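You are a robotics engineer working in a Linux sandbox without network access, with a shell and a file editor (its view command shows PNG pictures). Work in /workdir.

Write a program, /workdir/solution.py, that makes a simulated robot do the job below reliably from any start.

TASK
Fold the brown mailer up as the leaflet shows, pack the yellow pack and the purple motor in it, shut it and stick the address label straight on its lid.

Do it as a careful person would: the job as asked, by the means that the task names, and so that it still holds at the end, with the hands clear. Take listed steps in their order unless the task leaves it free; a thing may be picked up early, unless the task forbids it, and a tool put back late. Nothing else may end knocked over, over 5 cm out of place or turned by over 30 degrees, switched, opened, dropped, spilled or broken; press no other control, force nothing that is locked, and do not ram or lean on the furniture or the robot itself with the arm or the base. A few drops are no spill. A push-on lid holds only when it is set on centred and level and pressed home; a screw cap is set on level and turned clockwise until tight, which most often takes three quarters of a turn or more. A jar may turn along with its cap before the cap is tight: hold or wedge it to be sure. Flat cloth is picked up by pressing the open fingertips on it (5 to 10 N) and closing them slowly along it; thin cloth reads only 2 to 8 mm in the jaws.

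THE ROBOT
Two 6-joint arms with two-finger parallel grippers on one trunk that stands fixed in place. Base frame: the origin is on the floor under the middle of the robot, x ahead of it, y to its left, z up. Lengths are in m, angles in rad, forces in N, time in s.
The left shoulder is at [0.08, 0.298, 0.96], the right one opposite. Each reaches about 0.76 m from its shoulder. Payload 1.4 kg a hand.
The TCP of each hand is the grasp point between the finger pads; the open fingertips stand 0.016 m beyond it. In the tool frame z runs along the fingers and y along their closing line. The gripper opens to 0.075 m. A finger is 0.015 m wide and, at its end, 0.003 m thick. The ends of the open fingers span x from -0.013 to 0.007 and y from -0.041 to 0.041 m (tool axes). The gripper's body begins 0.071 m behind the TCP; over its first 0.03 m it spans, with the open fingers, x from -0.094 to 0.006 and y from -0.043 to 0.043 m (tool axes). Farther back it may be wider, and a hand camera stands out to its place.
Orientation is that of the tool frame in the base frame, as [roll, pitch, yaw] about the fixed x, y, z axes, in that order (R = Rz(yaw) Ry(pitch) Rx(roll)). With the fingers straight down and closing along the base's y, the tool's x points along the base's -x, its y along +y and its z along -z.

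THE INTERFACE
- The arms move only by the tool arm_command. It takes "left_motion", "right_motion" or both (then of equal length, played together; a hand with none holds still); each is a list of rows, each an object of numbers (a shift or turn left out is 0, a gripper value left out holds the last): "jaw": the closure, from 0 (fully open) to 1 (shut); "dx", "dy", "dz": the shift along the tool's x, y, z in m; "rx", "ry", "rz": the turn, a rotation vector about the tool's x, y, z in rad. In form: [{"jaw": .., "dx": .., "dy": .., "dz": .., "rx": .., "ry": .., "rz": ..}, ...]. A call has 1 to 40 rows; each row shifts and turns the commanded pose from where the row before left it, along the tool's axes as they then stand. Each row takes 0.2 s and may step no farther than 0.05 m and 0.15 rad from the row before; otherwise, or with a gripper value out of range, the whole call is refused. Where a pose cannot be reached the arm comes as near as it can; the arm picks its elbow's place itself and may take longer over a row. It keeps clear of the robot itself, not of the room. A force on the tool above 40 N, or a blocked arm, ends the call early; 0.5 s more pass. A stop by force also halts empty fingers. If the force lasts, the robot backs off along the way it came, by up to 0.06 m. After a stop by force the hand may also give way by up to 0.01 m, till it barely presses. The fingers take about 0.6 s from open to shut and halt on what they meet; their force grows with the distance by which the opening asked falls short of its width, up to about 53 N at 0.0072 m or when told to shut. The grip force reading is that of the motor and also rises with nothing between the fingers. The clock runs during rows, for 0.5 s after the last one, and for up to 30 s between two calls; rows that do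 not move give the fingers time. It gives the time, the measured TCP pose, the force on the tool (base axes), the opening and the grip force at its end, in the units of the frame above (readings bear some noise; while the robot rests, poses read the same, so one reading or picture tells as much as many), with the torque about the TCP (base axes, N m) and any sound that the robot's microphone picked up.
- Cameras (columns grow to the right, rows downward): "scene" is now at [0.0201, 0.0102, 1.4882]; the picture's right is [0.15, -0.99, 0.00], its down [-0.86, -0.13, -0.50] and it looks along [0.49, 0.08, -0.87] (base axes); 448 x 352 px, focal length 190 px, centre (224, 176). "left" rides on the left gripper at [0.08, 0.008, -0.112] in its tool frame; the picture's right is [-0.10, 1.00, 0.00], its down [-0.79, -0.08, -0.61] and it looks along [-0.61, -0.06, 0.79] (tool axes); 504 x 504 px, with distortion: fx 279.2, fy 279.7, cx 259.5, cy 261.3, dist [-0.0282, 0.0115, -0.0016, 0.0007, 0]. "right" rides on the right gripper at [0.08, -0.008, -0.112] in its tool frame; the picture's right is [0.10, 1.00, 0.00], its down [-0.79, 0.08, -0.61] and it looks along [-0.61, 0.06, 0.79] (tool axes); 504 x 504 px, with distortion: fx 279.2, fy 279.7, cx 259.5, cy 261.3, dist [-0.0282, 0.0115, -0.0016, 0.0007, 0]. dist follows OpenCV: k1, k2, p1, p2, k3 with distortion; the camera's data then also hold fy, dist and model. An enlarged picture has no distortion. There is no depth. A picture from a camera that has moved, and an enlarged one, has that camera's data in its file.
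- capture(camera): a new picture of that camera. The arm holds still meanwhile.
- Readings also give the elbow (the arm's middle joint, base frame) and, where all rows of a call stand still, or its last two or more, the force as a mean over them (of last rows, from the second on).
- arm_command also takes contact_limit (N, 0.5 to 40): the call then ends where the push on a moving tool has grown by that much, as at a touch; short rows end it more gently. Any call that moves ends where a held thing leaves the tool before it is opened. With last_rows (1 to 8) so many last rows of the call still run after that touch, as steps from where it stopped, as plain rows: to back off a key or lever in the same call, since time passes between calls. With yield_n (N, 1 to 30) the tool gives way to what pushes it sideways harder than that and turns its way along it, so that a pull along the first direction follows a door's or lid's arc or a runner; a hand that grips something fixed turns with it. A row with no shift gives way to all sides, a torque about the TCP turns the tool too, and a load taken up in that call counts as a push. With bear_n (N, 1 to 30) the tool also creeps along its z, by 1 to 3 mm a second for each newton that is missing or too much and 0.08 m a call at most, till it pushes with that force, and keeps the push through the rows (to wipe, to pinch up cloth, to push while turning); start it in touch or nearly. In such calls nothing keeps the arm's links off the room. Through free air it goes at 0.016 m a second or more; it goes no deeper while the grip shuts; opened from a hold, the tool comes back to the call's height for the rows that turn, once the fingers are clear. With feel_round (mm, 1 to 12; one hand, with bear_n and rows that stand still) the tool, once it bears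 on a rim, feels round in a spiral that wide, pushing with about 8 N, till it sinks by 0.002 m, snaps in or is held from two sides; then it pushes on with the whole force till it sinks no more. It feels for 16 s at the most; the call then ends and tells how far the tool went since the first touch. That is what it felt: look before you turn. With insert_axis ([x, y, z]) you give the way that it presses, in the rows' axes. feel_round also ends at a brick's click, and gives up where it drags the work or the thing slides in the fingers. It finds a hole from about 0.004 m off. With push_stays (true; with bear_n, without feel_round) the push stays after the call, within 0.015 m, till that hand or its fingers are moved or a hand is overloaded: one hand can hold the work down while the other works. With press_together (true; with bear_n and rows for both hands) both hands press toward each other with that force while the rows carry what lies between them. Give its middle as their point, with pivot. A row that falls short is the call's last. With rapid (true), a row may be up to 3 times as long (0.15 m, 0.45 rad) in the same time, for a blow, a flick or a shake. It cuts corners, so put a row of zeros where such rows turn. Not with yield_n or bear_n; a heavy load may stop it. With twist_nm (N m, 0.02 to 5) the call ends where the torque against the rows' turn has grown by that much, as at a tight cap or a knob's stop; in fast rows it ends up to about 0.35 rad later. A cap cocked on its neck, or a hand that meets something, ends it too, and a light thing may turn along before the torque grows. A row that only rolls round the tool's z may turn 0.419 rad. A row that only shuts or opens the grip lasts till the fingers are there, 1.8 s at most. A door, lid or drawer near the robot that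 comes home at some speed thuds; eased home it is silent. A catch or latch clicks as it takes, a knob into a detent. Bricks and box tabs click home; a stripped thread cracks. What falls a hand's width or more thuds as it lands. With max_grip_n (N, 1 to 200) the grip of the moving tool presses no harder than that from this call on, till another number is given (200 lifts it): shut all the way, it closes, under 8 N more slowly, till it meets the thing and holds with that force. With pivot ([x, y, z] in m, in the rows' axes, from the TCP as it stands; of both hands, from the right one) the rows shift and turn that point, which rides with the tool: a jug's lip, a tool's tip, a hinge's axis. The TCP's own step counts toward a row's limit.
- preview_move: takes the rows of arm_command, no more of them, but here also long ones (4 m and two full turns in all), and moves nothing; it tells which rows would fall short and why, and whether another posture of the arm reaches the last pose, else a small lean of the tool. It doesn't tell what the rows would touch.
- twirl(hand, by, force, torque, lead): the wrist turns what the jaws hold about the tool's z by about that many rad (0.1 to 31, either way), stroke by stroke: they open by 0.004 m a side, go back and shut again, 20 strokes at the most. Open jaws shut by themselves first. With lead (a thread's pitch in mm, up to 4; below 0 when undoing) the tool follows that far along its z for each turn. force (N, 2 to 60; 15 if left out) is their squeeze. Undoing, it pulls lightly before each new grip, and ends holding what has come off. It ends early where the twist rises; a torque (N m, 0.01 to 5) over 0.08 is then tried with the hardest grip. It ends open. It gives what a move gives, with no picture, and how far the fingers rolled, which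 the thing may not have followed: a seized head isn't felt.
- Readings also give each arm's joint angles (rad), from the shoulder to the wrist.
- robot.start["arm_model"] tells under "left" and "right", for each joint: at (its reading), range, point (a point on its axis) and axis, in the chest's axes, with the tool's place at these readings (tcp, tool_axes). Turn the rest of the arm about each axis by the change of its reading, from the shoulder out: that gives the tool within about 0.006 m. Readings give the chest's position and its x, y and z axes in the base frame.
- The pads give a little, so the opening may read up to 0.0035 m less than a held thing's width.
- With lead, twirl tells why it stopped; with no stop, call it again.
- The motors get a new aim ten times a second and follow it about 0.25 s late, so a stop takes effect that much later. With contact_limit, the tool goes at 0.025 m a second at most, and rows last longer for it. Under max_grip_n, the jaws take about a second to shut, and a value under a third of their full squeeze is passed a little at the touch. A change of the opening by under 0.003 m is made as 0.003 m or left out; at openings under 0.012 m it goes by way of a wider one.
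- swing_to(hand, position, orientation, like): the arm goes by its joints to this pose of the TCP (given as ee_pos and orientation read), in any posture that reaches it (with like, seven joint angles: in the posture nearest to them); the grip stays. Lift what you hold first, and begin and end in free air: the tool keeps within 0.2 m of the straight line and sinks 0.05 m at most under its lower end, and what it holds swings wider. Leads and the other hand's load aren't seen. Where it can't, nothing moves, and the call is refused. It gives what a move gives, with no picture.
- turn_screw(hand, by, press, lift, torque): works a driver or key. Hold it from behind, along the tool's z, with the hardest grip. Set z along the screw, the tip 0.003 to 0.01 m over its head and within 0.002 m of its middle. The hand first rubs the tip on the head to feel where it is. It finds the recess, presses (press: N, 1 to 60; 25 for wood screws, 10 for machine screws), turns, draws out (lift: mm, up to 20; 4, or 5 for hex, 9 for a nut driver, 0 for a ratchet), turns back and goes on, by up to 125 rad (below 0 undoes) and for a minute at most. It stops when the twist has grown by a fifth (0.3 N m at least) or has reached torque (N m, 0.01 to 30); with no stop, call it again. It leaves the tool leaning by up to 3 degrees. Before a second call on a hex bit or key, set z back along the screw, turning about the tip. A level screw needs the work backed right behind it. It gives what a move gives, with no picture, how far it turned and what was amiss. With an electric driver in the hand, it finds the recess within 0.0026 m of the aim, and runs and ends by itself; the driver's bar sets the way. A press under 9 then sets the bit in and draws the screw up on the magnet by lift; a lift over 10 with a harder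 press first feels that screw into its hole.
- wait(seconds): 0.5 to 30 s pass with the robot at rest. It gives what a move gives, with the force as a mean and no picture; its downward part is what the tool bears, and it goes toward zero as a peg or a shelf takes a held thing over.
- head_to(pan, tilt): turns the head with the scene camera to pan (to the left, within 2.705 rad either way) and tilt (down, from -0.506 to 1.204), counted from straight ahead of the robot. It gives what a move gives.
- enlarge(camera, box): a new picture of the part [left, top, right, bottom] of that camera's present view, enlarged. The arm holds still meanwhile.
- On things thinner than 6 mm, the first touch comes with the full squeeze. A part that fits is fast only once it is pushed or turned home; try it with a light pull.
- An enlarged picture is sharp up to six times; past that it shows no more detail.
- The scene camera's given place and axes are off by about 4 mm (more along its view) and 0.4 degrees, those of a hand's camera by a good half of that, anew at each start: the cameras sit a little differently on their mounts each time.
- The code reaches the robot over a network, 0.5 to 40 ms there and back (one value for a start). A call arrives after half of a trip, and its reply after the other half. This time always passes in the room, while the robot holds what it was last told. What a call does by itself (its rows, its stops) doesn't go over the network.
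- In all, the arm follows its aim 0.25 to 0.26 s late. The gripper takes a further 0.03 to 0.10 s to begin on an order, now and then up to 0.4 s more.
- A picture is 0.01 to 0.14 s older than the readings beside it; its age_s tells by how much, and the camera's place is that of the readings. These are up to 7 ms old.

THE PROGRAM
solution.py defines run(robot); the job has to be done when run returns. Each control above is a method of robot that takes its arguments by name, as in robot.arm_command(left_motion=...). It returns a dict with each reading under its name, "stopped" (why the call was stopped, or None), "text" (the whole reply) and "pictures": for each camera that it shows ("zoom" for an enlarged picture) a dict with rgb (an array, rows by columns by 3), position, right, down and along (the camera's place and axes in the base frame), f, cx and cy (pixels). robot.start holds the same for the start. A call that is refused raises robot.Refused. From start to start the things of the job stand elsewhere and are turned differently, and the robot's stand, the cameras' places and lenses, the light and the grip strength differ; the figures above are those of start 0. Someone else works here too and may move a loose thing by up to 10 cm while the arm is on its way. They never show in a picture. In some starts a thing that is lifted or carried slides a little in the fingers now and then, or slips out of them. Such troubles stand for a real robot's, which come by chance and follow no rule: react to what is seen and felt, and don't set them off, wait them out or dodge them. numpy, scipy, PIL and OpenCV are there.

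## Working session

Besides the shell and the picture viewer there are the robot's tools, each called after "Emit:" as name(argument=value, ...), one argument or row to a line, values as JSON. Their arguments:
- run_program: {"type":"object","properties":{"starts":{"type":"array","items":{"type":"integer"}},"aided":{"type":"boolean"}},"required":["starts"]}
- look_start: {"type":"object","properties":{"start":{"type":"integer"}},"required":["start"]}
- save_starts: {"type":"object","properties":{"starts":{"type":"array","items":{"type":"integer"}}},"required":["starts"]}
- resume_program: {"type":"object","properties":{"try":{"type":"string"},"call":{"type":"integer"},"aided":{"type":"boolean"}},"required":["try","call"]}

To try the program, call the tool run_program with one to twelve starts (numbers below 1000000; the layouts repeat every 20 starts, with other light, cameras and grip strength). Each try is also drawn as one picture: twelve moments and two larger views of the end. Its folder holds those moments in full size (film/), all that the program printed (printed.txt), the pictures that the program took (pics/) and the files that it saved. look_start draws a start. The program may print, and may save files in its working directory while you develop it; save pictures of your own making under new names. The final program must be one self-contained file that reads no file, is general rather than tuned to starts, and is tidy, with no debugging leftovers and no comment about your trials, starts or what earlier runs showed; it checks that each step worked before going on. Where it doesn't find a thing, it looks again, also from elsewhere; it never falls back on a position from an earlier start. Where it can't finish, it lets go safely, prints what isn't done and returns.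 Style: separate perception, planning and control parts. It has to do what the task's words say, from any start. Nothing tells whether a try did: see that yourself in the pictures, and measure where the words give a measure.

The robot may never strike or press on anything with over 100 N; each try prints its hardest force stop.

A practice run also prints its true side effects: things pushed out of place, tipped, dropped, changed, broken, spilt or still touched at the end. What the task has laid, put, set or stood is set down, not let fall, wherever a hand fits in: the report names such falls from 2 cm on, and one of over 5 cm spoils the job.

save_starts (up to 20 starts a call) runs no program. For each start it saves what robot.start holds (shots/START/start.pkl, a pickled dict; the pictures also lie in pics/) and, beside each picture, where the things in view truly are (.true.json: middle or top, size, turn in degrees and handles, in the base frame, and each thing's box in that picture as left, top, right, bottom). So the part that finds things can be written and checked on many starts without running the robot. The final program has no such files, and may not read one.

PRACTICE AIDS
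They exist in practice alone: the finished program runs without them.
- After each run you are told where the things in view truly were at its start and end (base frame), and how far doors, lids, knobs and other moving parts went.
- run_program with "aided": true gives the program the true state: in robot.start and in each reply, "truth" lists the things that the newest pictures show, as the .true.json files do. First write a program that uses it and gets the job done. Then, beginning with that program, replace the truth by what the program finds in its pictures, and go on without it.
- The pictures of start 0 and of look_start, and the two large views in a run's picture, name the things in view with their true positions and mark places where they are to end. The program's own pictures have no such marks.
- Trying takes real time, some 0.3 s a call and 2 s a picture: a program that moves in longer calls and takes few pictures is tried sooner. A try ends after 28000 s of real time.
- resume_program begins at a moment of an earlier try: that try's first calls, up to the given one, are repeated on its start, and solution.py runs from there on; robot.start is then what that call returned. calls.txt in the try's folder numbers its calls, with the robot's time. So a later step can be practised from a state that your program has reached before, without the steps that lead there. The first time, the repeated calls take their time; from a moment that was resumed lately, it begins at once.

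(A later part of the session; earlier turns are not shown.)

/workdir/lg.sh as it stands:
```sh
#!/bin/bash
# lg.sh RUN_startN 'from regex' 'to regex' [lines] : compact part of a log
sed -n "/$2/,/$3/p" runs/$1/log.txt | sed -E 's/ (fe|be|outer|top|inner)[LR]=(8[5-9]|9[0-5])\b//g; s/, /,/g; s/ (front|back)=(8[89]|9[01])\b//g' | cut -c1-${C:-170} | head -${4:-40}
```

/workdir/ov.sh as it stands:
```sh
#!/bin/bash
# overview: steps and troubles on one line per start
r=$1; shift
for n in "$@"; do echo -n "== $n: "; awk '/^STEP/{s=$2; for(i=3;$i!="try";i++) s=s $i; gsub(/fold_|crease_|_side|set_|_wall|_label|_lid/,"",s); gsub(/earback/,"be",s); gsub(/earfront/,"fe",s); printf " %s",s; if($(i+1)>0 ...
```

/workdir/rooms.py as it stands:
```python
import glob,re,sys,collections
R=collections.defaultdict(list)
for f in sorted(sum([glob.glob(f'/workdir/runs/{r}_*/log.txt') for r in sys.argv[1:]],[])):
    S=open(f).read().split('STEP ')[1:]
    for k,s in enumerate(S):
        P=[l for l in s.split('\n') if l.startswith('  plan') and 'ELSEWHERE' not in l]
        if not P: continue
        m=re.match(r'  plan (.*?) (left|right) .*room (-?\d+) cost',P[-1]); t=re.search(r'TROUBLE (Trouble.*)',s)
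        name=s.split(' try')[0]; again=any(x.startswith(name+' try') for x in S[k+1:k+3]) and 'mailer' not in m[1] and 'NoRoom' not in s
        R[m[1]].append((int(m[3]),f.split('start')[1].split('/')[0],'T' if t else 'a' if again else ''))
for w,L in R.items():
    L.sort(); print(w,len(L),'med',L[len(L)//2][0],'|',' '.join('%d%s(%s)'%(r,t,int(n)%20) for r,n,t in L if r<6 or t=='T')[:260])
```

Emit:
run_program(
  starts=[54002,54037,54041,54065,54086,54107,54129,54151,54173,54194,54216,54220],
  aided=true,
)

```text
start 54002: the program ran to its end; ended at 1170 s after 537 calls; force stops 0; side effects: none; picture: runs/092_start54002/film.png
truly, at the start (base frame, m): brown mailer middle [0.484, 0.034, 0.75], turned 43.0 degrees; yellow pack middle [0.574, 0.303, 0.762], turned -67.0 degrees; brown mailer inside top [0.481, 0.037, 0.752], turned 43.0 degrees; purple motor middle [0.33, 0.331, 0.767], turned 87.0 degrees; address label middle [0.416, -0.242, 0.824], turned -90.0 degrees; brown mailer tuck flap middle [0.316, 0.213, 0.75], turned to -0.0 degrees (shut 90.0, open 0.0); brown mailer lid middle [0.37, 0.156, 0.75], turned to -0.0 degrees (shut 90.0, open 0.0); brown mailer right lid wing middle [0.44, 0.221, 0.75], turned to 0.0 degrees (shut 90.0, open 0.0); brown mailer left inner wall middle [0.347, -0.094, 0.75], turned to -0.0 degrees (shut 90.0, open 0.0); brown mailer left wall top middle [0.373, -0.07, 0.75], turned to -0.0 degrees (shut 90.0, open 0.0); brown mailer left lid wing middle [0.3, 0.09, 0.75], turned to 0.0 degrees (shut 90.0, open 0.0); brown mailer left back ear middle [0.352, 0.024, 0.75], turned to 0.0 degrees (shut 90.0, open 0.0); brown mailer left outer wall middle [0.399, -0.045, 0.75], turned to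 -0.0 degrees (shut 90.0, open 0.0); brown mailer back wall middle [0.426, 0.095, 0.75], turned to -0.0 degrees (shut 90.0, open 0.0); brown mailer right back ear middle [0.502, 0.164, 0.75], turned to 0.0 degrees (shut 90.0, open 0.0); brown mailer left front ear middle [0.465, -0.096, 0.75], turned to -0.0 degrees (shut 90.0, open 0.0)
truly, at the end (base frame, m): purple motor middle [0.446, 0.036, 0.77], turned 4.0 degrees; address label middle [0.455, -0.002, 0.815], turned -86.0 degrees; label feeder middle [0.459, -0.242, 0.786], turned -90.0 degrees; model lighthouse middle [0.59, -0.71, 0.866], turned -90.0 degrees; teal platter middle [0.59, -0.71, 0.814], turned -90.0 degrees
truly, parts that move: brown mailer tuck flap turns from 90 (shut) to 0 (open) degrees: -0 at the start, -1.5 to 115.2 on the way, 88.1 at the end; brown mailer lid turns from 90 (shut) to 0 (open) degrees: -0 at the start, -6.9 to 91.5 on the way, 91.5 at the end; brown mailer right lid wing turns from 90 (shut) to 0 (open) degrees: 0 at the start, -0.9 to 165.7 on the way, 98.4 at the end; brown mailer left inner wall turns from 90 (shut) to 0 (open) degrees: -0 at the start, -0 to 111.7 on the way, 87.8 at the end; brown mailer left wall top turns from 90 (shut) to 0 (open) degrees: -0 at the start, -0 to 98.1 on the way, 91.6 at the end; brown mailer left lid wing turns from 90 (shut) to 0 (open) degrees: 0 at the start, 0 to 166.4 on the way, 98.8 at the end; brown mailer left back ear turns from 90 (shut) to 0 (open) degrees: 0 at the start, -45.6 to 158.8 on the way, 89.5 at the end; brown mailer left outer wall turns from 90 (shut) to 0 (open) degrees: -0 at the start, -0 to 90.4 on the way, 89.6 at the end
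DONE ('smooth_label', ())

start 54037: the program ran to its end; ended at 1052 s after 519 calls; force stops 0; side effects: none; picture: runs/092_start54037/film.png
truly, at the start (base frame, m): brown mailer middle [0.519, -0.087, 0.75], turned 32.0 degrees; yellow pack middle [0.679, 0.183, 0.762], turned -111.0 degrees; brown mailer inside top [0.517, -0.084, 0.752], turned 32.0 degrees; purple motor middle [0.427, 0.308, 0.767], turned 130.0 degrees; address label middle [0.468, -0.375, 0.824], turned -90.0 degrees; brown mailer left inner wall middle [0.361, -0.186, 0.75], turned to -0.0 degrees (shut 90.0, open 0.0); brown mailer left wall top middle [0.39, -0.168, 0.75], turned to -0.0 degrees (shut 90.0, open 0.0); brown mailer left outer wall middle [0.421, -0.149, 0.75], turned to -0.0 degrees (shut 90.0, open 0.0); brown mailer left back ear middle [0.388, -0.072, 0.75], turned to 0.0 degrees (shut 90.0, open 0.0); brown mailer left lid wing middle [0.35, 0.003, 0.75], turned to 0.0 degrees (shut 90.0, open 0.0); brown mailer left front ear middle [0.476, -0.211, 0.75], turned to -0.0 degrees (shut 90.0, open 0.0); brown mailer back wall middle [0.474, -0.016, 0.75], turned to -0.0 degrees (shut 90.0, open 0.0); brown mailer lid middle [0.431, 0.054, 0.75], turned to -0.0 degrees (shut 90.0, open 0.0); brown mailer front wall middle [0.563, -0.158, 0.75], turned to 0.0 degrees (shut 90.0, open 0.0); parcel board middle [0.54, -0.06, 0.744], turned -90.0 degrees; label feeder middle [0.511, -0.375, 0.786], turned -90.0 degrees
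truly, at the end (base frame, m): purple motor middle [0.45, 0.043, 0.77], turned -173.0 degrees; address label middle [0.459, 0.006, 0.815], turned -84.0 degrees; label feeder middle [0.511, -0.375, 0.786], turned -90.0 degrees
truly, parts that move: brown mailer left inner wall turns from 90 (shut) to 0 (open) degrees: -0 at the start, -0 to 110.9 on the way, 88.7 at the end; brown mailer left wall top turns from 90 (shut) to 0 (open) degrees: -0 at the start, -0 to 98 on the way, 90.7 at the end; brown mailer left outer wall turns from 90 (shut) to 0 (open) degrees: -0 at the start, -0 to 90.4 on the way, 89.6 at the end; brown mailer left back ear turns from 90 (shut) to 0 (open) degrees: 0 at the start, -32.4 to 157.6 on the way, 89.5 at the end; brown mailer left lid wing turns from 90 (shut) to 0 (open) degrees: 0 at the start, -0.6 to 165.1 on the way, 98.1 at the end; brown mailer left front ear turns from 90 (shut) to 0 (open) degrees: -0 at the start, -10.8 to 157.9 on the way, 89.5 at the end; brown mailer back wall turns from 90 (shut) to 0 (open) degrees: -0 at the start, -0 to 149.4 on the way, 91.1 at the end; brown mailer lid turns from 90 (shut) to 0 (open) degrees: -0 at the start, -7.2 to 91.5 on the way, 91.5 at the end
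DONE ('smooth_label', ())

start 54041: the program ran to its end; ended at 1094 s after 550 calls; force stops 0; side effects: none; picture: runs/092_start54041/film.png
truly, at the start (base frame, m): brown mailer middle [0.465, -0.06, 0.75], turned -90.0 degrees; yellow pack middle [0.567, 0.15, 0.762], turned 59.0 degrees; brown mailer inside top [0.469, -0.06, 0.752], turned -90.0 degrees; purple motor middle [0.603, 0.314, 0.767], turned 2.0 degrees; address label middle [0.468, -0.375, 0.824], turned -90.0 degrees; brown mailer right front ear middle [0.383, -0.162, 0.75], turned to -0.0 degrees (shut 90.0, open 0.0); brown mailer front wall middle [0.381, -0.06, 0.75], turned to 0.0 degrees (shut 90.0, open 0.0); brown mailer right outer wall middle [0.465, -0.176, 0.75], turned to 0.0 degrees (shut 90.0, open 0.0); brown mailer right wall top middle [0.465, -0.212, 0.75], turned to -0.0 degrees (shut 90.0, open 0.0); brown mailer left front ear middle [0.382, 0.043, 0.75], turned to -0.0 degrees (shut 90.0, open 0.0); brown mailer right inner wall middle [0.465, -0.247, 0.75], turned to -0.0 degrees (shut 90.0, open 0.0); brown mailer left inner wall middle [0.465, 0.127, 0.75], turned to -0.0 degrees (shut 90.0, open 0.0); brown mailer left wall top middle [0.465, 0.092, 0.75], turned to -0.0 degrees (shut 90.0, open 0.0); brown mailer left outer wall middle [0.465, 0.056, 0.75], turned to -0.0 degrees (shut 90.0, open 0.0); brown mailer right back ear middle [0.548, -0.162, 0.75], turned to 0.0 degrees (shut 90.0, open 0.0); parcel board middle [0.54, -0.06, 0.744], turned -90.0 degrees
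truly, at the end (base frame, m): purple motor middle [0.472, 0.04, 0.77], turned 7.0 degrees; address label middle [0.479, 0.004, 0.815], turned -88.0 degrees; label feeder middle [0.511, -0.375, 0.786], turned -90.0 degrees
truly, parts that move: brown mailer right front ear turns from 90 (shut) to 0 (open) degrees: -0 at the start, -11.1 to 162.2 on the way, 89.4 at the end; brown mailer front wall turns from 90 (shut) to 0 (open) degrees: 0 at the start, 0 to 140.3 on the way, 89.2 at the end; brown mailer right outer wall turns from 90 (shut) to 0 (open) degrees: 0 at the start, -0.3 to 90.4 on the way, 89.6 at the end; brown mailer right wall top turns from 90 (shut) to 0 (open) degrees: -0 at the start, -0 to 98.2 on the way, 90 at the end; brown mailer left front ear turns from 90 (shut) to 0 (open) degrees: -0 at the start, -11.1 to 170 on the way, 89.4 at the end; brown mailer right inner wall turns from 90 (shut) to 0 (open) degrees: -0 at the start, -0 to 111.8 on the way, 89.4 at the end; brown mailer left inner wall turns from 90 (shut) to 0 (open) degrees: -0 at the start, -0 to 112 on the way, 88.8 at the end; brown mailer left wall top turns from 90 (shut) to 0 (open) degrees: -0 at the start, -0.3 to 98.2 on the way, 90.6 at the end
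DONE ('smooth_label', ())

start 54065: the program ran to its end; ended at 1054 s after 520 calls; force stops 0; side effects: none; picture: runs/092_start54065/film.png
truly, at the start (base frame, m): brown mailer middle [0.429, 0.019, 0.75], turned -107.0 degrees; yellow pack middle [0.436, 0.324, 0.762], turned 61.0 degrees; brown mailer inside top [0.433, 0.018, 0.752], turned -107.0 degrees; purple motor middle [0.647, 0.181, 0.767], turned -150.0 degrees; address label middle [0.461, -0.306, 0.824], turned -90.0 degrees; brown mailer right front ear middle [0.321, -0.055, 0.75], turned to -0.0 degrees (shut 90.0, open 0.0); brown mailer left front ear middle [0.38, 0.141, 0.75], turned to -0.0 degrees (shut 90.0, open 0.0); brown mailer front wall middle [0.349, 0.043, 0.75], turned to 0.0 degrees (shut 90.0, open 0.0); brown mailer right wall top middle [0.386, -0.126, 0.75], turned to -0.0 degrees (shut 90.0, open 0.0); brown mailer right outer wall middle [0.396, -0.092, 0.75], turned to 0.0 degrees (shut 90.0, open 0.0); brown mailer right inner wall middle [0.376, -0.16, 0.75], turned to -0.0 degrees (shut 90.0, open 0.0); brown mailer left outer wall middle [0.462, 0.13, 0.75], turned to -0.0 degrees (shut 90.0, open 0.0); brown mailer left wall top middle [0.473, 0.165, 0.75], turned to -0.0 degrees (shut 90.0, open 0.0); brown mailer left inner wall middle [0.483, 0.198, 0.75], turned to -0.0 degrees (shut 90.0, open 0.0); brown mailer right back ear middle [0.479, -0.103, 0.75], turned to 0.0 degrees (shut 90.0, open 0.0); brown mailer left back ear middle [0.538, 0.094, 0.75], turned to 0.0 degrees (shut 90.0, open 0.0)
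truly, at the end (base frame, m): brown mailer middle [0.454, -0.009, 0.75], turned -94.0 degrees; purple motor middle [0.458, 0.018, 0.77], turned 175.0 degrees; address label middle [0.461, -0.02, 0.815], turned -94.0 degrees; label feeder middle [0.504, -0.305, 0.786], turned -90.0 degrees
truly, parts that move: brown mailer right front ear turns from 90 (shut) to 0 (open) degrees: -0 at the start, -12.3 to 164.1 on the way, 89.4 at the end; brown mailer left front ear turns from 90 (shut) to 0 (open) degrees: -0 at the start, -12.3 to 171.8 on the way, 89.5 at the end; brown mailer front wall turns from 90 (shut) to 0 (open) degrees: 0 at the start, 0 to 140.9 on the way, 89.2 at the end; brown mailer right wall top turns from 90 (shut) to 0 (open) degrees: -0 at the start, -0 to 98.2 on the way, 89.7 at the end; brown mailer right outer wall turns from 90 (shut) to 0 (open) degrees: 0 at the start, 0 to 90.4 on the way, 89.6 at the end; brown mailer right inner wall turns from 90 (shut) to 0 (open) degrees: -0 at the start, -0 to 111.8 on the way, 89.7 at the end; brown mailer left outer wall turns from 90 (shut) to 0 (open) degrees: -0 at the start, -0 to 90.4 on the way, 89.6 at the end; brown mailer left wall top turns from 90 (shut) to 0 (open) degrees: -0 at the start, -0.2 to 97.7 on the way, 91.3 at the end
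DONE ('smooth_label', ())

start 54086: the program ran to its end; ended at 1047 s after 508 calls; force stops 0; side effects: none; picture: runs/092_start54086/film.png
truly, at the start (base frame, m): brown mailer middle [0.463, 0.009, 0.75], turned -90.0 degrees; yellow pack middle [0.546, 0.196, 0.762], turned 177.0 degrees; brown mailer inside top [0.467, 0.009, 0.752], turned -90.0 degrees; purple motor middle [0.432, 0.369, 0.767], turned 90.0 degrees; address label middle [0.467, -0.306, 0.824], turned -90.0 degrees; brown mailer right front ear middle [0.381, -0.094, 0.75], turned to -0.0 degrees (shut 90.0, open 0.0); brown mailer right wall top middle [0.464, -0.143, 0.75], turned to -0.0 degrees (shut 90.0, open 0.0); brown mailer right outer wall middle [0.463, -0.107, 0.75], turned to 0.0 degrees (shut 90.0, open 0.0); brown mailer front wall middle [0.38, 0.009, 0.75], turned to 0.0 degrees (shut 90.0, open 0.0); brown mailer right inner wall middle [0.464, -0.178, 0.75], turned to -0.0 degrees (shut 90.0, open 0.0); brown mailer left front ear middle [0.38, 0.111, 0.75], turned to -0.0 degrees (shut 90.0, open 0.0); brown mailer left wall top middle [0.463, 0.161, 0.75], turned to -0.0 degrees (shut 90.0, open 0.0); brown mailer left inner wall middle [0.463, 0.196, 0.75], turned to -0.0 degrees (shut 90.0, open 0.0); brown mailer left outer wall middle [0.463, 0.125, 0.75], turned to -0.0 degrees (shut 90.0, open 0.0); brown mailer right back ear middle [0.546, -0.093, 0.75], turned to 0.0 degrees (shut 90.0, open 0.0); label feeder middle [0.51, -0.306, 0.786], turned -90.0 degrees
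truly, at the end (base frame, m): brown mailer middle [0.458, -0.005, 0.75], turned -95.0 degrees; purple motor middle [0.462, 0.019, 0.77], turned 176.0 degrees; address label middle [0.462, -0.017, 0.815], turned -94.0 degrees; label feeder middle [0.51, -0.306, 0.786], turned -90.0 degrees
truly, parts that move: brown mailer right front ear turns from 90 (shut) to 0 (open) degrees: -0 at the start, -20.2 to 165.5 on the way, 89.4 at the end; brown mailer right wall top turns from 90 (shut) to 0 (open) degrees: -0 at the start, -0 to 98.2 on the way, 89.8 at the end; brown mailer right outer wall turns from 90 (shut) to 0 (open) degrees: 0 at the start, 0 to 90.4 on the way, 89.6 at the end; brown mailer front wall turns from 90 (shut) to 0 (open) degrees: 0 at the start, 0 to 143.7 on the way, 89.2 at the end; brown mailer right inner wall turns from 90 (shut) to 0 (open) degrees: -0 at the start, -0.1 to 111.4 on the way, 89.5 at the end; brown mailer left front ear turns from 90 (shut) to 0 (open) degrees: -0 at the start, -20.2 to 167.3 on the way, 89.4 at the end; brown mailer left wall top turns from 90 (shut) to 0 (open) degrees: -0 at the start, -0.8 to 98.2 on the way, 90.4 at the end; brown mailer left inner wall turns from 90 (shut) to 0 (open) degrees: -0 at the start, -0 to 113.3 on the way, 88.9 at the end
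DONE ('smooth_label', ())

start 54107: the program ran to its end; ended at 1120 s after 520 calls; force stops 0; side effects: none; picture: runs/092_start54107/film.png
truly, at the start (base frame, m): brown mailer middle [0.466, 0.07, 0.75], turned -90.0 degrees; yellow pack middle [0.629, 0.262, 0.762], turned 38.0 degrees; brown mailer inside top [0.47, 0.07, 0.752], turned -90.0 degrees; purple motor middle [0.402, 0.332, 0.767], turned -21.0 degrees; address label middle [0.469, -0.245, 0.824], turned -90.0 degrees; brown mailer left front ear middle [0.384, 0.173, 0.75], turned to -0.0 degrees (shut 90.0, open 0.0); brown mailer right front ear middle [0.384, -0.032, 0.75], turned to -0.0 degrees (shut 90.0, open 0.0); brown mailer left wall top middle [0.466, 0.222, 0.75], turned to -0.0 degrees (shut 90.0, open 0.0); brown mailer left outer wall middle [0.466, 0.186, 0.75], turned to -0.0 degrees (shut 90.0, open 0.0); brown mailer left inner wall middle [0.466, 0.257, 0.75], turned to -0.0 degrees (shut 90.0, open 0.0); brown mailer front wall middle [0.383, 0.07, 0.75], turned to 0.0 degrees (shut 90.0, open 0.0); brown mailer right outer wall middle [0.466, -0.046, 0.75], turned to 0.0 degrees (shut 90.0, open 0.0); brown mailer right wall top middle [0.466, -0.082, 0.75], turned to -0.0 degrees (shut 90.0, open 0.0); brown mailer right inner wall middle [0.466, -0.117, 0.75], turned to -0.0 degrees (shut 90.0, open 0.0); brown mailer left back ear middle [0.549, 0.173, 0.75], turned to 0.0 degrees (shut 90.0, open 0.0); parcel board middle [0.541, 0.07, 0.744], turned -90.0 degrees
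truly, at the end (base frame, m): brown mailer middle [0.42, 0.133, 0.75], turned -95.0 degrees; brown mailer inside top [0.424, 0.133, 0.752], turned -95.0 degrees; purple motor middle [0.416, 0.158, 0.77], turned -6.0 degrees; address label middle [0.425, 0.12, 0.815], turned -95.0 degrees; label feeder middle [0.512, -0.245, 0.786], turned -90.0 degrees; brown mailer left wall top middle [0.427, 0.213, 0.815], turned to 92.2 degrees (shut 90.0, open 0.0); brown mailer left outer wall middle [0.428, 0.216, 0.783], turned to 89.6 degrees (shut 90.0, open 0.0); brown mailer left inner wall middle [0.427, 0.209, 0.784], turned to 87.2 degrees (shut 90.0, open 0.0); model lighthouse middle [0.64, -0.66, 0.866], turned -90.0 degrees; brown mailer left lid wing middle [0.428, 0.2, 0.79], turned to 100.8 degrees (shut 90.0, open 0.0); teal platter middle [0.64, -0.66, 0.814], turned -90.0 degrees
truly, parts that move: brown mailer left front ear turns from 90 (shut) to 0 (open) degrees: -0 at the start, -11.9 to 168.9 on the way, 89.4 at the end; brown mailer right front ear turns from 90 (shut) to 0 (open) degrees: -0 at the start, -11.9 to 163.9 on the way, 89.4 at the end; brown mailer left wall top turns from 90 (shut) to 0 (open) degrees: -0 at the start, -0.4 to 98.3 on the way, 92.2 at the end; brown mailer left outer wall turns from 90 (shut) to 0 (open) degrees: -0 at the start, -0 to 90.4 on the way, 89.6 at the end; brown mailer left inner wall turns from 90 (shut) to 0 (open) degrees: -0 at the start, -0 to 109.6 on the way, 87.2 at the end; brown mailer front wall turns from 90 (shut) to 0 (open) degrees: 0 at the start, 0 to 140.6 on the way, 89.2 at the end; brown mailer right outer wall turns from 90 (shut) to 0 (open) degrees: 0 at the start, 0 to 90.4 on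 the way, 89.6 at the end; brown mailer right wall top turns from 90 (shut) to 0 (open) degrees: -0 at the start, -0 to 98 on the way, 90.3 at the end
DONE ('smooth_label', ())

start 54129: the program ran to its end; ended at 1006 s after 491 calls; force stops 1, the hardest at 40 N; side effects: none; picture: runs/092_start54129/film.png
truly, at the start (base frame, m): brown mailer middle [0.363, 0.134, 0.75], turned -89.0 degrees; yellow pack middle [0.534, 0.344, 0.762], turned -34.0 degrees; brown mailer inside top [0.367, 0.134, 0.752], turned -89.0 degrees; purple motor middle [0.433, 0.469, 0.767], turned 104.0 degrees; address label middle [0.369, -0.181, 0.824], turned -89.0 degrees; brown mailer right front ear middle [0.281, 0.03, 0.75], turned to -0.0 degrees (shut 90.0, open 0.0); brown mailer left inner wall middle [0.361, 0.321, 0.75], turned to -0.0 degrees (shut 90.0, open 0.0); brown mailer right wall top middle [0.364, -0.018, 0.75], turned to -0.0 degrees (shut 90.0, open 0.0); brown mailer right outer wall middle [0.364, 0.018, 0.75], turned to 0.0 degrees (shut 90.0, open 0.0); brown mailer right inner wall middle [0.364, -0.053, 0.75], turned to -0.0 degrees (shut 90.0, open 0.0); brown mailer left wall top middle [0.361, 0.286, 0.75], turned to -0.0 degrees (shut 90.0, open 0.0); brown mailer front wall middle [0.279, 0.133, 0.75], turned to 0.0 degrees (shut 90.0, open 0.0); brown mailer left outer wall middle [0.362, 0.25, 0.75], turned to -0.0 degrees (shut 90.0, open 0.0); brown mailer left front ear middle [0.279, 0.236, 0.75], turned to -0.0 degrees (shut 90.0, open 0.0); brown mailer right back ear middle [0.446, 0.032, 0.75], turned to 0.0 degrees (shut 90.0, open 0.0); brown mailer left back ear middle [0.444, 0.237, 0.75], turned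 to 0.0 degrees (shut 90.0, open 0.0)
truly, at the end (base frame, m): purple motor middle [0.449, 0.017, 0.77], turned 175.0 degrees; address label middle [0.448, -0.019, 0.815], turned -94.0 degrees; teal platter middle [0.54, -0.61, 0.814], turned -90.0 degrees; label feeder middle [0.412, -0.181, 0.786], turned -90.0 degrees; brown mailer right wall top middle [0.438, -0.088, 0.815], turned to 92.1 degrees (shut 90.0, open 0.0)
truly, parts that move: brown mailer right front ear turns from 90 (shut) to 0 (open) degrees: -0 at the start, -13.9 to 163.3 on the way, 89.5 at the end; brown mailer left inner wall turns from 90 (shut) to 0 (open) degrees: -0 at the start, -0 to 110.7 on the way, 89.4 at the end; brown mailer right wall top turns from 90 (shut) to 0 (open) degrees: -0 at the start, -0 to 98.2 on the way, 92.1 at the end; brown mailer right outer wall turns from 90 (shut) to 0 (open) degrees: 0 at the start, 0 to 90.4 on the way, 89.6 at the end; brown mailer right inner wall turns from 90 (shut) to 0 (open) degrees: -0 at the start, -0 to 109.6 on the way, 87.3 at the end; brown mailer left wall top turns from 90 (shut) to 0 (open) degrees: -0 at the start, -0.3 to 98.2 on the way, 89.9 at the end; brown mailer front wall turns from 90 (shut) to 0 (open) degrees: 0 at the start, 0 to 141.6 on the way, 89.2 at the end; brown mailer left outer wall turns from 90 (shut) to 0 (open) degrees: -0 at the start, -0 to 90.4 on the way, 89.6 at the end
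DONE ('smooth_label', ())

start 54151: the program ran to its end; ended at 932 s after 447 calls; force stops 0; side effects: none; picture: runs/092_start54151/film.png
truly, at the start (base frame, m): brown mailer middle [0.462, 0.04, 0.75], turned -84.0 degrees; yellow pack middle [0.586, 0.347, 0.762], turned -10.0 degrees; brown mailer inside top [0.466, 0.04, 0.752], turned -84.0 degrees; purple motor middle [0.441, 0.371, 0.767], turned 5.0 degrees; address label middle [0.456, -0.301, 0.824], turned -90.0 degrees; brown mailer right front ear middle [0.391, -0.071, 0.75], turned to -0.0 degrees (shut 90.0, open 0.0); brown mailer front wall middle [0.379, 0.031, 0.75], turned to 0.0 degrees (shut 90.0, open 0.0); brown mailer right outer wall middle [0.474, -0.076, 0.75], turned to 0.0 degrees (shut 90.0, open 0.0); brown mailer right wall top middle [0.478, -0.111, 0.75], turned to -0.0 degrees (shut 90.0, open 0.0); brown mailer right inner wall middle [0.482, -0.146, 0.75], turned to -0.0 degrees (shut 90.0, open 0.0); brown mailer left front ear middle [0.369, 0.133, 0.75], turned to -0.0 degrees (shut 90.0, open 0.0); parcel board middle [0.528, 0.014, 0.744], turned -90.0 degrees; brown mailer right back ear middle [0.555, -0.053, 0.75], turned to 0.0 degrees (shut 90.0, open 0.0); brown mailer left outer wall middle [0.449, 0.155, 0.75], turned to -0.0 degrees (shut 90.0, open 0.0); label feeder middle [0.499, -0.301, 0.786], turned -90.0 degrees; brown mailer back wall middle [0.546, 0.049, 0.75], turned to -0.0 degrees (shut 90.0, open 0.0)
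truly, at the end (base frame, m): purple motor middle [0.457, 0.015, 0.77], turned -3.0 degrees; address label middle [0.465, -0.025, 0.815], turned -96.0 degrees; label feeder middle [0.499, -0.301, 0.786], turned -90.0 degrees
truly, parts that move: brown mailer right front ear turns from 90 (shut) to 0 (open) degrees: -0 at the start, -10.2 to 169 on the way, 89.4 at the end; brown mailer front wall turns from 90 (shut) to 0 (open) degrees: 0 at the start, 0 to 139.9 on the way, 89.2 at the end; brown mailer right outer wall turns from 90 (shut) to 0 (open) degrees: 0 at the start, 0 to 90.4 on the way, 89.6 at the end; brown mailer right wall top turns from 90 (shut) to 0 (open) degrees: -0 at the start, -0.4 to 98.2 on the way, 89.7 at the end; brown mailer right inner wall turns from 90 (shut) to 0 (open) degrees: -0 at the start, -0 to 109.9 on the way, 89.7 at the end; brown mailer left front ear turns from 90 (shut) to 0 (open) degrees: -0 at the start, -10.2 to 163.4 on the way, 89.4 at the end; brown mailer right back ear turns from 90 (shut) to 0 (open) degrees: 0 at the start, -44.7 to 155.6 on the way, 89.5 at the end; brown mailer left outer wall turns from 90 (shut) to 0 (open) degrees: -0 at the start, -0 to 90.4 on the way, 89.6 at the end
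DONE ('smooth_label', ())

start 54173: the program ran to its end; ended at 1040 s after 494 calls; force stops 0; side effects: none; picture: runs/092_start54173/film.png
truly, at the start (base frame, m): brown mailer middle [0.415, 0.14, 0.75], turned -90.0 degrees; yellow pack middle [0.622, 0.441, 0.762], turned 162.0 degrees; brown mailer inside top [0.419, 0.14, 0.752], turned -90.0 degrees; purple motor middle [0.524, 0.321, 0.767], turned -21.0 degrees; address label middle [0.418, -0.175, 0.824], turned -90.0 degrees; brown mailer right front ear middle [0.332, 0.038, 0.75], turned to -0.0 degrees (shut 90.0, open 0.0); brown mailer right wall top middle [0.415, -0.012, 0.75], turned to -0.0 degrees (shut 90.0, open 0.0); brown mailer right outer wall middle [0.415, 0.024, 0.75], turned to 0.0 degrees (shut 90.0, open 0.0); brown mailer right inner wall middle [0.415, -0.047, 0.75], turned to -0.0 degrees (shut 90.0, open 0.0); brown mailer left front ear middle [0.332, 0.243, 0.75], turned to -0.0 degrees (shut 90.0, open 0.0); brown mailer front wall middle [0.331, 0.14, 0.75], turned to 0.0 degrees (shut 90.0, open 0.0); brown mailer left wall top middle [0.415, 0.292, 0.75], turned to -0.0 degrees (shut 90.0, open 0.0); brown mailer left inner wall middle [0.415, 0.327, 0.75], turned to -0.0 degrees (shut 90.0, open 0.0); brown mailer left outer wall middle [0.415, 0.256, 0.75], turned to -0.0 degrees (shut 90.0, open 0.0); brown mailer left back ear middle [0.497, 0.243, 0.75], turned to 0.0 degrees (shut 90.0, open 0.0); label feeder middle [0.461, -0.175, 0.786], turned -90.0 degrees
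truly, at the end (base frame, m): purple motor middle [0.441, 0.032, 0.77], turned 9.0 degrees; address label middle [0.452, -0.005, 0.815], turned -83.0 degrees; model lighthouse middle [0.59, -0.61, 0.866], turned -90.0 degrees; teal platter middle [0.59, -0.61, 0.814], turned -90.0 degrees; label feeder middle [0.461, -0.175, 0.786], turned -90.0 degrees
truly, parts that move: brown mailer right front ear turns from 90 (shut) to 0 (open) degrees: -0 at the start, -11.2 to 168.8 on the way, 89.4 at the end; brown mailer right wall top turns from 90 (shut) to 0 (open) degrees: -0 at the start, -0 to 98.2 on the way, 89.6 at the end; brown mailer right outer wall turns from 90 (shut) to 0 (open) degrees: 0 at the start, 0 to 90.4 on the way, 89.6 at the end; brown mailer right inner wall turns from 90 (shut) to 0 (open) degrees: -0 at the start, -0 to 112 on the way, 89.7 at the end; brown mailer left front ear turns from 90 (shut) to 0 (open) degrees: -0 at the start, -11.2 to 171.7 on the way, 89.4 at the end; brown mailer front wall turns from 90 (shut) to 0 (open) degrees: 0 at the start, 0 to 140.3 on the way, 89.2 at the end; brown mailer left wall top turns from 90 (shut) to 0 (open) degrees: -0 at the start, -0.3 to 98.2 on the way, 90.2 at the end; brown mailer left inner wall turns from 90 (shut) to 0 (open) degrees: -0 at the start, -0 to 110.8 on the way, 89.2 at the end
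DONE ('smooth_label', ())

start 54194: the program ran to its end; ended at 1127 s after 529 calls; force stops 0; side effects: none; picture: runs/092_start54194/film.png
truly, at the start (base frame, m): brown mailer middle [0.462, -0.016, 0.75], turned -90.0 degrees; yellow pack middle [0.548, 0.306, 0.762], turned 172.0 degrees; brown mailer inside top [0.466, -0.016, 0.752], turned -90.0 degrees; purple motor middle [0.434, 0.329, 0.767], turned 100.0 degrees; address label middle [0.468, -0.331, 0.824], turned -90.0 degrees; brown mailer right front ear middle [0.381, -0.119, 0.75], turned to -0.0 degrees (shut 90.0, open 0.0); brown mailer front wall middle [0.379, -0.016, 0.75], turned to 0.0 degrees (shut 90.0, open 0.0); brown mailer left front ear middle [0.379, 0.086, 0.75], turned to -0.0 degrees (shut 90.0, open 0.0); brown mailer right outer wall middle [0.463, -0.132, 0.75], turned to 0.0 degrees (shut 90.0, open 0.0); brown mailer left wall top middle [0.461, 0.136, 0.75], turned to -0.0 degrees (shut 90.0, open 0.0); brown mailer left inner wall middle [0.461, 0.171, 0.75], turned to -0.0 degrees (shut 90.0, open 0.0); brown mailer right wall top middle [0.464, -0.167, 0.75], turned to -0.0 degrees (shut 90.0, open 0.0); brown mailer left outer wall middle [0.462, 0.1, 0.75], turned to -0.0 degrees (shut 90.0, open 0.0); brown mailer right inner wall middle [0.464, -0.202, 0.75], turned to -0.0 degrees (shut 90.0, open 0.0); brown mailer right back ear middle [0.546, -0.118, 0.75], turned to 0.0 degrees (shut 90.0, open 0.0); parcel board middle [0.537, -0.015, 0.744], turned -90.0 degrees
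truly, at the end (base frame, m): purple motor middle [0.411, -0.022, 0.77], turned 179.0 degrees; address label middle [0.414, -0.06, 0.815], turned -91.0 degrees; label feeder middle [0.511, -0.33, 0.786], turned -90.0 degrees; brown mailer right wall top middle [0.404, -0.125, 0.816], turned to 90.2 degrees (shut 90.0, open 0.0); brown mailer right outer wall middle [0.404, -0.128, 0.783], turned to 89.6 degrees (shut 90.0, open 0.0); brown mailer right inner wall middle [0.404, -0.121, 0.784], turned to 89.2 degrees (shut 90.0, open 0.0); brown mailer right lid wing middle [0.406, -0.114, 0.79], turned to 96.8 degrees (shut 90.0, open 0.0)
truly, parts that move: brown mailer right front ear turns from 90 (shut) to 0 (open) degrees: -0 at the start, -12.4 to 165.4 on the way, 89.4 at the end; brown mailer front wall turns from 90 (shut) to 0 (open) degrees: 0 at the start, 0 to 140.9 on the way, 89.2 at the end; brown mailer left front ear turns from 90 (shut) to 0 (open) degrees: -0 at the start, -12.4 to 167.6 on the way, 89.4 at the end; brown mailer right outer wall turns from 90 (shut) to 0 (open) degrees: 0 at the start, 0 to 90.4 on the way, 89.6 at the end; brown mailer left wall top turns from 90 (shut) to 0 (open) degrees: -0 at the start, -0.8 to 98.2 on the way, 90 at the end; brown mailer left inner wall turns from 90 (shut) to 0 (open) degrees: -0 at the start, -0 to 111.2 on the way, 89.3 at the end; brown mailer right wall top turns from 90 (shut) to 0 (open) degrees: -0 at the start, -0 to 97.9 on the way, 90.2 at the end; brown mailer left outer wall turns from 90 (shut) to 0 (open) degrees: -0 at the start, -0 to 90.4 on the way, 89.6 at the end
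DONE ('smooth_label', ())

start 54216: the program ran to its end; ended at 1072 s after 510 calls; force stops 0; side effects: none; picture: runs/092_start54216/film.png
truly, at the start (base frame, m): brown mailer middle [0.463, 0.169, 0.75], turned -91.0 degrees; yellow pack middle [0.624, 0.355, 0.762], turned -179.0 degrees; brown mailer inside top [0.467, 0.169, 0.752], turned -91.0 degrees; purple motor middle [0.509, 0.501, 0.767], turned -86.0 degrees; address label middle [0.463, -0.146, 0.824], turned -91.0 degrees; brown mailer right front ear middle [0.379, 0.068, 0.75], turned to -0.0 degrees (shut 90.0, open 0.0); brown mailer left front ear middle [0.381, 0.273, 0.75], turned to -0.0 degrees (shut 90.0, open 0.0); brown mailer front wall middle [0.379, 0.17, 0.75], turned to 0.0 degrees (shut 90.0, open 0.0); brown mailer right wall top middle [0.462, 0.018, 0.75], turned to -0.0 degrees (shut 90.0, open 0.0); brown mailer right outer wall middle [0.462, 0.053, 0.75], turned to 0.0 degrees (shut 90.0, open 0.0); brown mailer right inner wall middle [0.461, -0.017, 0.75], turned to -0.0 degrees (shut 90.0, open 0.0); brown mailer left wall top middle [0.464, 0.321, 0.75], turned to -0.0 degrees (shut 90.0, open 0.0); brown mailer left inner wall middle [0.465, 0.356, 0.75], turned to -0.0 degrees (shut 90.0, open 0.0); brown mailer left outer wall middle [0.464, 0.285, 0.75], turned to -0.0 degrees (shut 90.0, open 0.0); label feeder middle [0.506, -0.146, 0.786], turned -91.0 degrees; brown mailer right back ear middle [0.545, 0.066, 0.75], turned to 0.0 degrees (shut 90.0, open 0.0)
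truly, at the end (base frame, m): purple motor middle [0.448, 0.054, 0.77], turned -170.0 degrees; address label middle [0.451, 0.016, 0.815], turned -82.0 degrees; model lighthouse middle [0.64, -0.61, 0.866], turned -90.0 degrees; teal platter middle [0.64, -0.61, 0.814], turned -90.0 degrees
truly, parts that move: brown mailer right front ear turns from 90 (shut) to 0 (open) degrees: -0 at the start, -11.6 to 164 on the way, 89.4 at the end; brown mailer left front ear turns from 90 (shut) to 0 (open) degrees: -0 at the start, -11.6 to 168.6 on the way, 89.4 at the end; brown mailer front wall turns from 90 (shut) to 0 (open) degrees: 0 at the start, 0 to 140.6 on the way, 89.2 at the end; brown mailer right wall top turns from 90 (shut) to 0 (open) degrees: -0 at the start, -0 to 98 on the way, 90.5 at the end; brown mailer right outer wall turns from 90 (shut) to 0 (open) degrees: 0 at the start, -0.4 to 90.4 on the way, 89.6 at the end; brown mailer right inner wall turns from 90 (shut) to 0 (open) degrees: -0 at the start, -0 to 110.6 on the way, 88.9 at the end; brown mailer left wall top turns from 90 (shut) to 0 (open) degrees: -0 at the start, -0.3 to 98.1 on the way, 91.4 at the end; brown mailer left inner wall turns from 90 (shut) to 0 (open) degrees: -0 at the start, -0 to 110.4 on the way, 87.9 at the end
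DONE ('smooth_label', ())

start 54220: the program ran to its end; ended at 973 s after 474 calls; force stops 0; side effects: none; picture: runs/092_start54220/film.png
truly, at the start (base frame, m): brown mailer middle [0.392, 0.072, 0.75], turned -72.0 degrees; yellow pack middle [0.349, 0.377, 0.762], turned -173.0 degrees; brown mailer inside top [0.396, 0.073, 0.752], turned -72.0 degrees; purple motor middle [0.447, 0.413, 0.767], turned 127.0 degrees; address label middle [0.41, -0.261, 0.824], turned -90.0 degrees; brown mailer front wall middle [0.312, 0.046, 0.75], turned to 0.0 degrees (shut 90.0, open 0.0); brown mailer right front ear middle [0.345, -0.051, 0.75], turned to -0.0 degrees (shut 90.0, open 0.0); brown mailer left inner wall middle [0.334, 0.25, 0.75], turned to -0.0 degrees (shut 90.0, open 0.0); brown mailer left wall top middle [0.345, 0.216, 0.75], turned to -0.0 degrees (shut 90.0, open 0.0); brown mailer right outer wall middle [0.427, -0.038, 0.75], turned to 0.0 degrees (shut 90.0, open 0.0); brown mailer left outer wall middle [0.356, 0.182, 0.75], turned to -0.0 degrees (shut 90.0, open 0.0); brown mailer left front ear middle [0.282, 0.144, 0.75], turned to -0.0 degrees (shut 90.0, open 0.0); brown mailer left back ear middle [0.439, 0.195, 0.75], turned to 0.0 degrees (shut 90.0, open 0.0); brown mailer right wall top middle [0.439, -0.073, 0.75], turned to -0.0 degrees (shut 90.0, open 0.0); brown mailer right inner wall middle [0.449, -0.106, 0.75], turned to -0.0 degrees (shut 90.0, open 0.0); brown mailer left lid wing middle [0.52, 0.214, 0.75], turned to 0.0 degrees (shut 90.0, open 0.0)
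truly, at the end (base frame, m): purple motor middle [0.476, 0.047, 0.77], turned -174.0 degrees; address label middle [0.48, 0.009, 0.815], turned -85.0 degrees; label feeder middle [0.453, -0.261, 0.786], turned -90.0 degrees; model lighthouse middle [0.59, -0.71, 0.866], turned -90.0 degrees; teal platter middle [0.59, -0.71, 0.814], turned -90.0 degrees
truly, parts that move: brown mailer front wall turns from 90 (shut) to 0 (open) degrees: 0 at the start, -0.2 to 141.4 on the way, 89.2 at the end; brown mailer right front ear turns from 90 (shut) to 0 (open) degrees: -0 at the start, -13.4 to 167.7 on the way, 89.4 at the end; brown mailer left inner wall turns from 90 (shut) to 0 (open) degrees: -0 at the start, -0 to 110.8 on the way, 86.9 at the end; brown mailer left wall top turns from 90 (shut) to 0 (open) degrees: -0 at the start, -0 to 98.1 on the way, 92.4 at the end; brown mailer right outer wall turns from 90 (shut) to 0 (open) degrees: 0 at the start, 0 to 90.3 on the way, 89.6 at the end; brown mailer left outer wall turns from 90 (shut) to 0 (open) degrees: -0 at the start, -0 to 90.4 on the way, 89.6 at the end; brown mailer left front ear turns from 90 (shut) to 0 (open) degrees: -0 at the start, -13.4 to 167.1 on the way, 89.5 at the end; brown mailer left back ear turns from 90 (shut) to 0 (open) degrees: 0 at the start, -48.2 to 165.3 on the way, 89.5 at the end
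DONE ('smooth_label', ())
```

```bash
cd /workdir; cp -r src src_v9; ./ov.sh 092 54002 54037 54041 54065 54086 54107 54129 54151 54173 54194 54216 54220 | sed -E "s/ \('smooth_label', \(\)\)//; s/pack(pack|motor)/\1/g" | cut -c1-420; python rooms.py 092 | cut -c1-150
```

```text
== 54002:  begin~ begin front back~ back back68 beL~ beL beR~ beR feL feR back87 rollL~ rollL seatL rollR~ rollR seatL seatR pack~ pack motor wingL wingR~ wingR tuck~ tuck shut stick smooth => DONE t=1169 cpu=317
== 54037:  begin front~ front back~ back back68 beL beR feL feR back87 rollL~ back87#1@225 rollL seatL rollR seatL seatR pack~ pack pack#1@360 motor wingL wingR tuck~ tuck shut stick smooth => DONE t=1052 cpu=247
== 54041:  begin front back back68 beL~ beL beR feL feR back87 rollL seatL rollR~ rollR seatL rollR#1@292 seatL seatR pack~ pack pack#1@380~ pack#1@394 motor wingL wingR tuck~ tuck shut stick smooth => DONE t=1093 cpu=232
== 54065:  begin front back back68 beL~ beL beR~ beR feL feR back87 rollL seatL rollR~ rollR seatL seatR pack~ pack motor~ motor motor#1@386 wingL wingR tuck~ tuck shut stick smooth => DONE t=1053 cpu=238
== 54086:  begin front back back68 beL~ beL beR~ beR feL feR back87 rollL seatL rollR~ rollR seatL seatR pack~ pack~ pack motor~ motor wingL wingR tuck~ tuck shut stick smooth => DONE t=1046 cpu=234
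== 54107:  begin front back back68 beL~ beL beR~ beR feL feR back87 rollL seatL flatten_wingR rollR~ rollR seatL seatR pack~ pack motor wingL wingR wingL#1@406 tuck~ tuck shut~ shut stick smooth => DONE t=1119 cpu=248
== 54129:  begin[stopped in row 7 (left hand): the forc] front back back68 beL~ beL beR feL feR back87 rollL~ rollL seatL rollR seatL seatR pack~ pack motor wingL wingR~ wingR tuck~ tuck shut stick smooth => DONE t=1006 cpu=217
== 54151:  begin front back back68 beL beR~ beR feL feR back87 rollL~ rollL seatL rollR seatL seatR pack motor wingL wingR tuck~ tuck shut stick smooth => DONE t=931 cpu=204
== 54173:  begin front back back68 beL~ beL beR~ beR feL feR back87 rollL seatL rollR~ rollR seatL seatR~ seatR pack motor wingL wingR~ wingR tuck~ tuck shut stick smooth => DONE t=1040 cpu=237
== 54194:  begin front back back68 beL beR~ beR feL feR back87 rollL~ rollL seatL flatten_wingR rollR~ rollR seatL seatR pack~ pack motor wingL wingR wingL#1@419 tuck~ tuck shut~ shut stick smooth => DONE t=1126 cpu=254
== 54216:  begin front back~ back back68 beL beR beR#1@161 feL feR back87 rollL seatL flatten_wingR rollR~ rollR seatL seatR pack~ pack motor wingL wingR~ wingR tuck~ tuck shut stick smooth => DONE t=1072 cpu=230
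== 54220:  begin front back back68 beL beR feL feR back87 rollL~ rollL seatL rollR~ rollR seatL seatR pack~ pack motor wingL wingR tuck~ tuck shut stick smooth => DONE t=972 cpu=206
turn the blank 1 med 9 | 
raise the front wall 12 med 6 | 0(16) 3(5) 5(6) 5(7) 5T(9) 5(14)
fold the front wall 12 med 15 | 
move the mailer 66 med 19 | 
fold the back wall 12 med 14 | 
set the back wall's lean 25 med 19 | 
fold the back_earL 12 med 9 | 
fold the back_earR 13 med 9 | 5(17)
fold the front_earL 12 med 17 | 
fold the front_earR 12 med 16 | 
roll the side wall 25 med 11 | 
seat the side wall 37 med 17 | 
move the pack 14 med 6 | 4(7) 4(14) 5(16)
move the motor 13 med 8 | 4(14)
fold the wingL 14 med 16 | 
fold the wingR 12 med 7 | 
fold the tuck flap 12 med 15 | 
shut the lid 12 med 15 | 
stick the label on 12 med 16 | 
press the label on 12 med 18 | 
flatten the wingR 3 med 19 | 
```

```bash
cd /workdir && C=200 ./lg.sh 092_start54129 'STEP begin' 'STEP crease_back' 30; grep -h "label \[" runs/092_*/log.txt | awk 'NR%2==0'; grep -n "^LABEL" src/*.py
```

```text
STEP begin try 0 call 62 t=84
  plan raise the front wall left scoop_u=-0.0602 tilt=8.93 u=-0.0606 flip=0.621 skew=-2.53 hold_u=-0.0106 hold_v=0.101 hold_heading=172 hold_tilt=45.1 room 5 cost 19 7s 
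     3 c65 l o60 e[1,0,0] F[0,-1,1] r o60 e[-4,-5,0] F[-2,0,20] | 414 135 -89.0
     5 c66 l o60 e[-3,-1,-1] F[2,-1,7] r o60 e[-4,-5,-1] F[-1,1,19] | 414 135 -89.0
     8 c67 l o61 e[1,-2,-1] F[-8,1,4] r o60 e[-5,-2,-1] F[3,0,20] | 414 135 -89.0
     14 c68 l o60 e[-2,-1,-5] F[-6,0,2] r o60 e[-5,-2,0] F[1,-1,20] | 414 134 -90.0 tip=29 front=8 back=28
     18 c69 l o60 e[1,-3,-1] F[0,2,3] r o60 e[-5,-2,0] F[0,-1,20] | 414 134 -90.0
     20 c70 l o61 e[3,-4,-1] F[-8,1,1] r o60 e[-5,-3,-1] F[0,0,21] | 414 134 -90.0 back=4
     26 c71 l o41 e[0,-3,0] F[-4,-1,3] r o60 e[-5,-3,-1] F[0,0,20] | 414 134 -90.0 tip=53 front=8 back=52
     27 c72 l o20 e[-14,-4,-2] F[-3,-2,2] r o60 e[-2,-4,1] F[0,1,18] | 414 134 -90.0 tip=56 front=8 back=55
     28 c74 l o2 e[-6,-4,2] F[-2,-1,2] r o60 e[-3,-3,0] F[-1,-2,16] | 414 134 -90.0 tip=53 front=30 back=52
     29 c76 l o2 e[3,-3,7] F[-3,-1,4] r o60 e[-2,-4,0] F[-2,-1,16] | 415 135 -90.0 tip=78 front=14 back=78
     32 c77 l o2 e[-2,-3,5] F[-1,0,5] r o60 e[-2,-1,-4] F[4,4,-2] | 415 135 -90.0 tip=53 front=25 back=53
   TEXT 79 arm_command ['stopped in row 7 (left hand): the force on the tool passed its limit at 40 N (the readings are from after the stop); the commanded pose is now the measured one']
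  TROUBLE Trouble stopped in row 7 (left hand): the force on the tool passed its limit at 40 N (the readings are from after the stop); the commanded pose is now the measured one
  look p89 428 131 -92.0 front=39 back=35  | pack 528 342 149 (-1 0 4) motor 427 469 108 (-2 2 4) feeder 394 -179 -89 (3 3 2)
STEP crease_front try 0 call 90 t=143
  plan fold the front wall right u=0.0312 follow=0 hold_u=0.049 hold_v=0.0424 heading=146 tilt=30.2 roll=0.569 hold_heading=83 hold_tilt=-1.22 room 8 cost 25 6s 
     3 c93 r o0 e[0,1,2] F[0,-1,0] l o40 e[0,-1,0] F[2,0,20] | 433 132 -92.0 front=39 back=36
     10 c95 r o0 e[-1,0,-2] F[-4,2,7] l o40 e[1,-1,0] F[1,0,20] | 434 132 -92.0 front=142 back=36 feL=-14 feR=-14
     17 c96 r o0 e[1,2,0] F[1,0,0] l o40 e[-3,-1,-2] F[-3,2,0] | 434 132 -92.0 front=84 back=36
  look p98 429 131 -91.6 front=84 back=35  | pack 526 343 150 (-3 1 4) motor 427 469 102 (-2 2 -1) feeder 394 -180 -89 (3 2 1)
STEP crease_back try 0 call 99 t=184
  label [15.  3. 62.] 179.5
  label [12.  2. 66.] -179.7
  label [13. -0. 66.] 179.2
  label [13.  7. 66.] -179.0
  label [10.  3. 66.] -179.7
  label [11.  7. 63.] -179.7
  label [ 9.  4. 65.] -179.8
  label [12.  5. 66.] -179.7
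  label [11.  1. 65.] -178.9
  label [15.  9. 63.] -180.0
  label [12.  4. 63.] 180.0
  label [11.  3. 66.] -178.8
src/d_see.py:289:LABEL = block((-0.03, -0.04, 0), (0.03, 0.04, 0))
src/d_see.py:290:LABEL_ON_FEEDER = pose([0, -0.031, 0.037])
src/g_moves.py:23:LABEL_SEAT = pose([0.008, 0.001, 0.0665])
```

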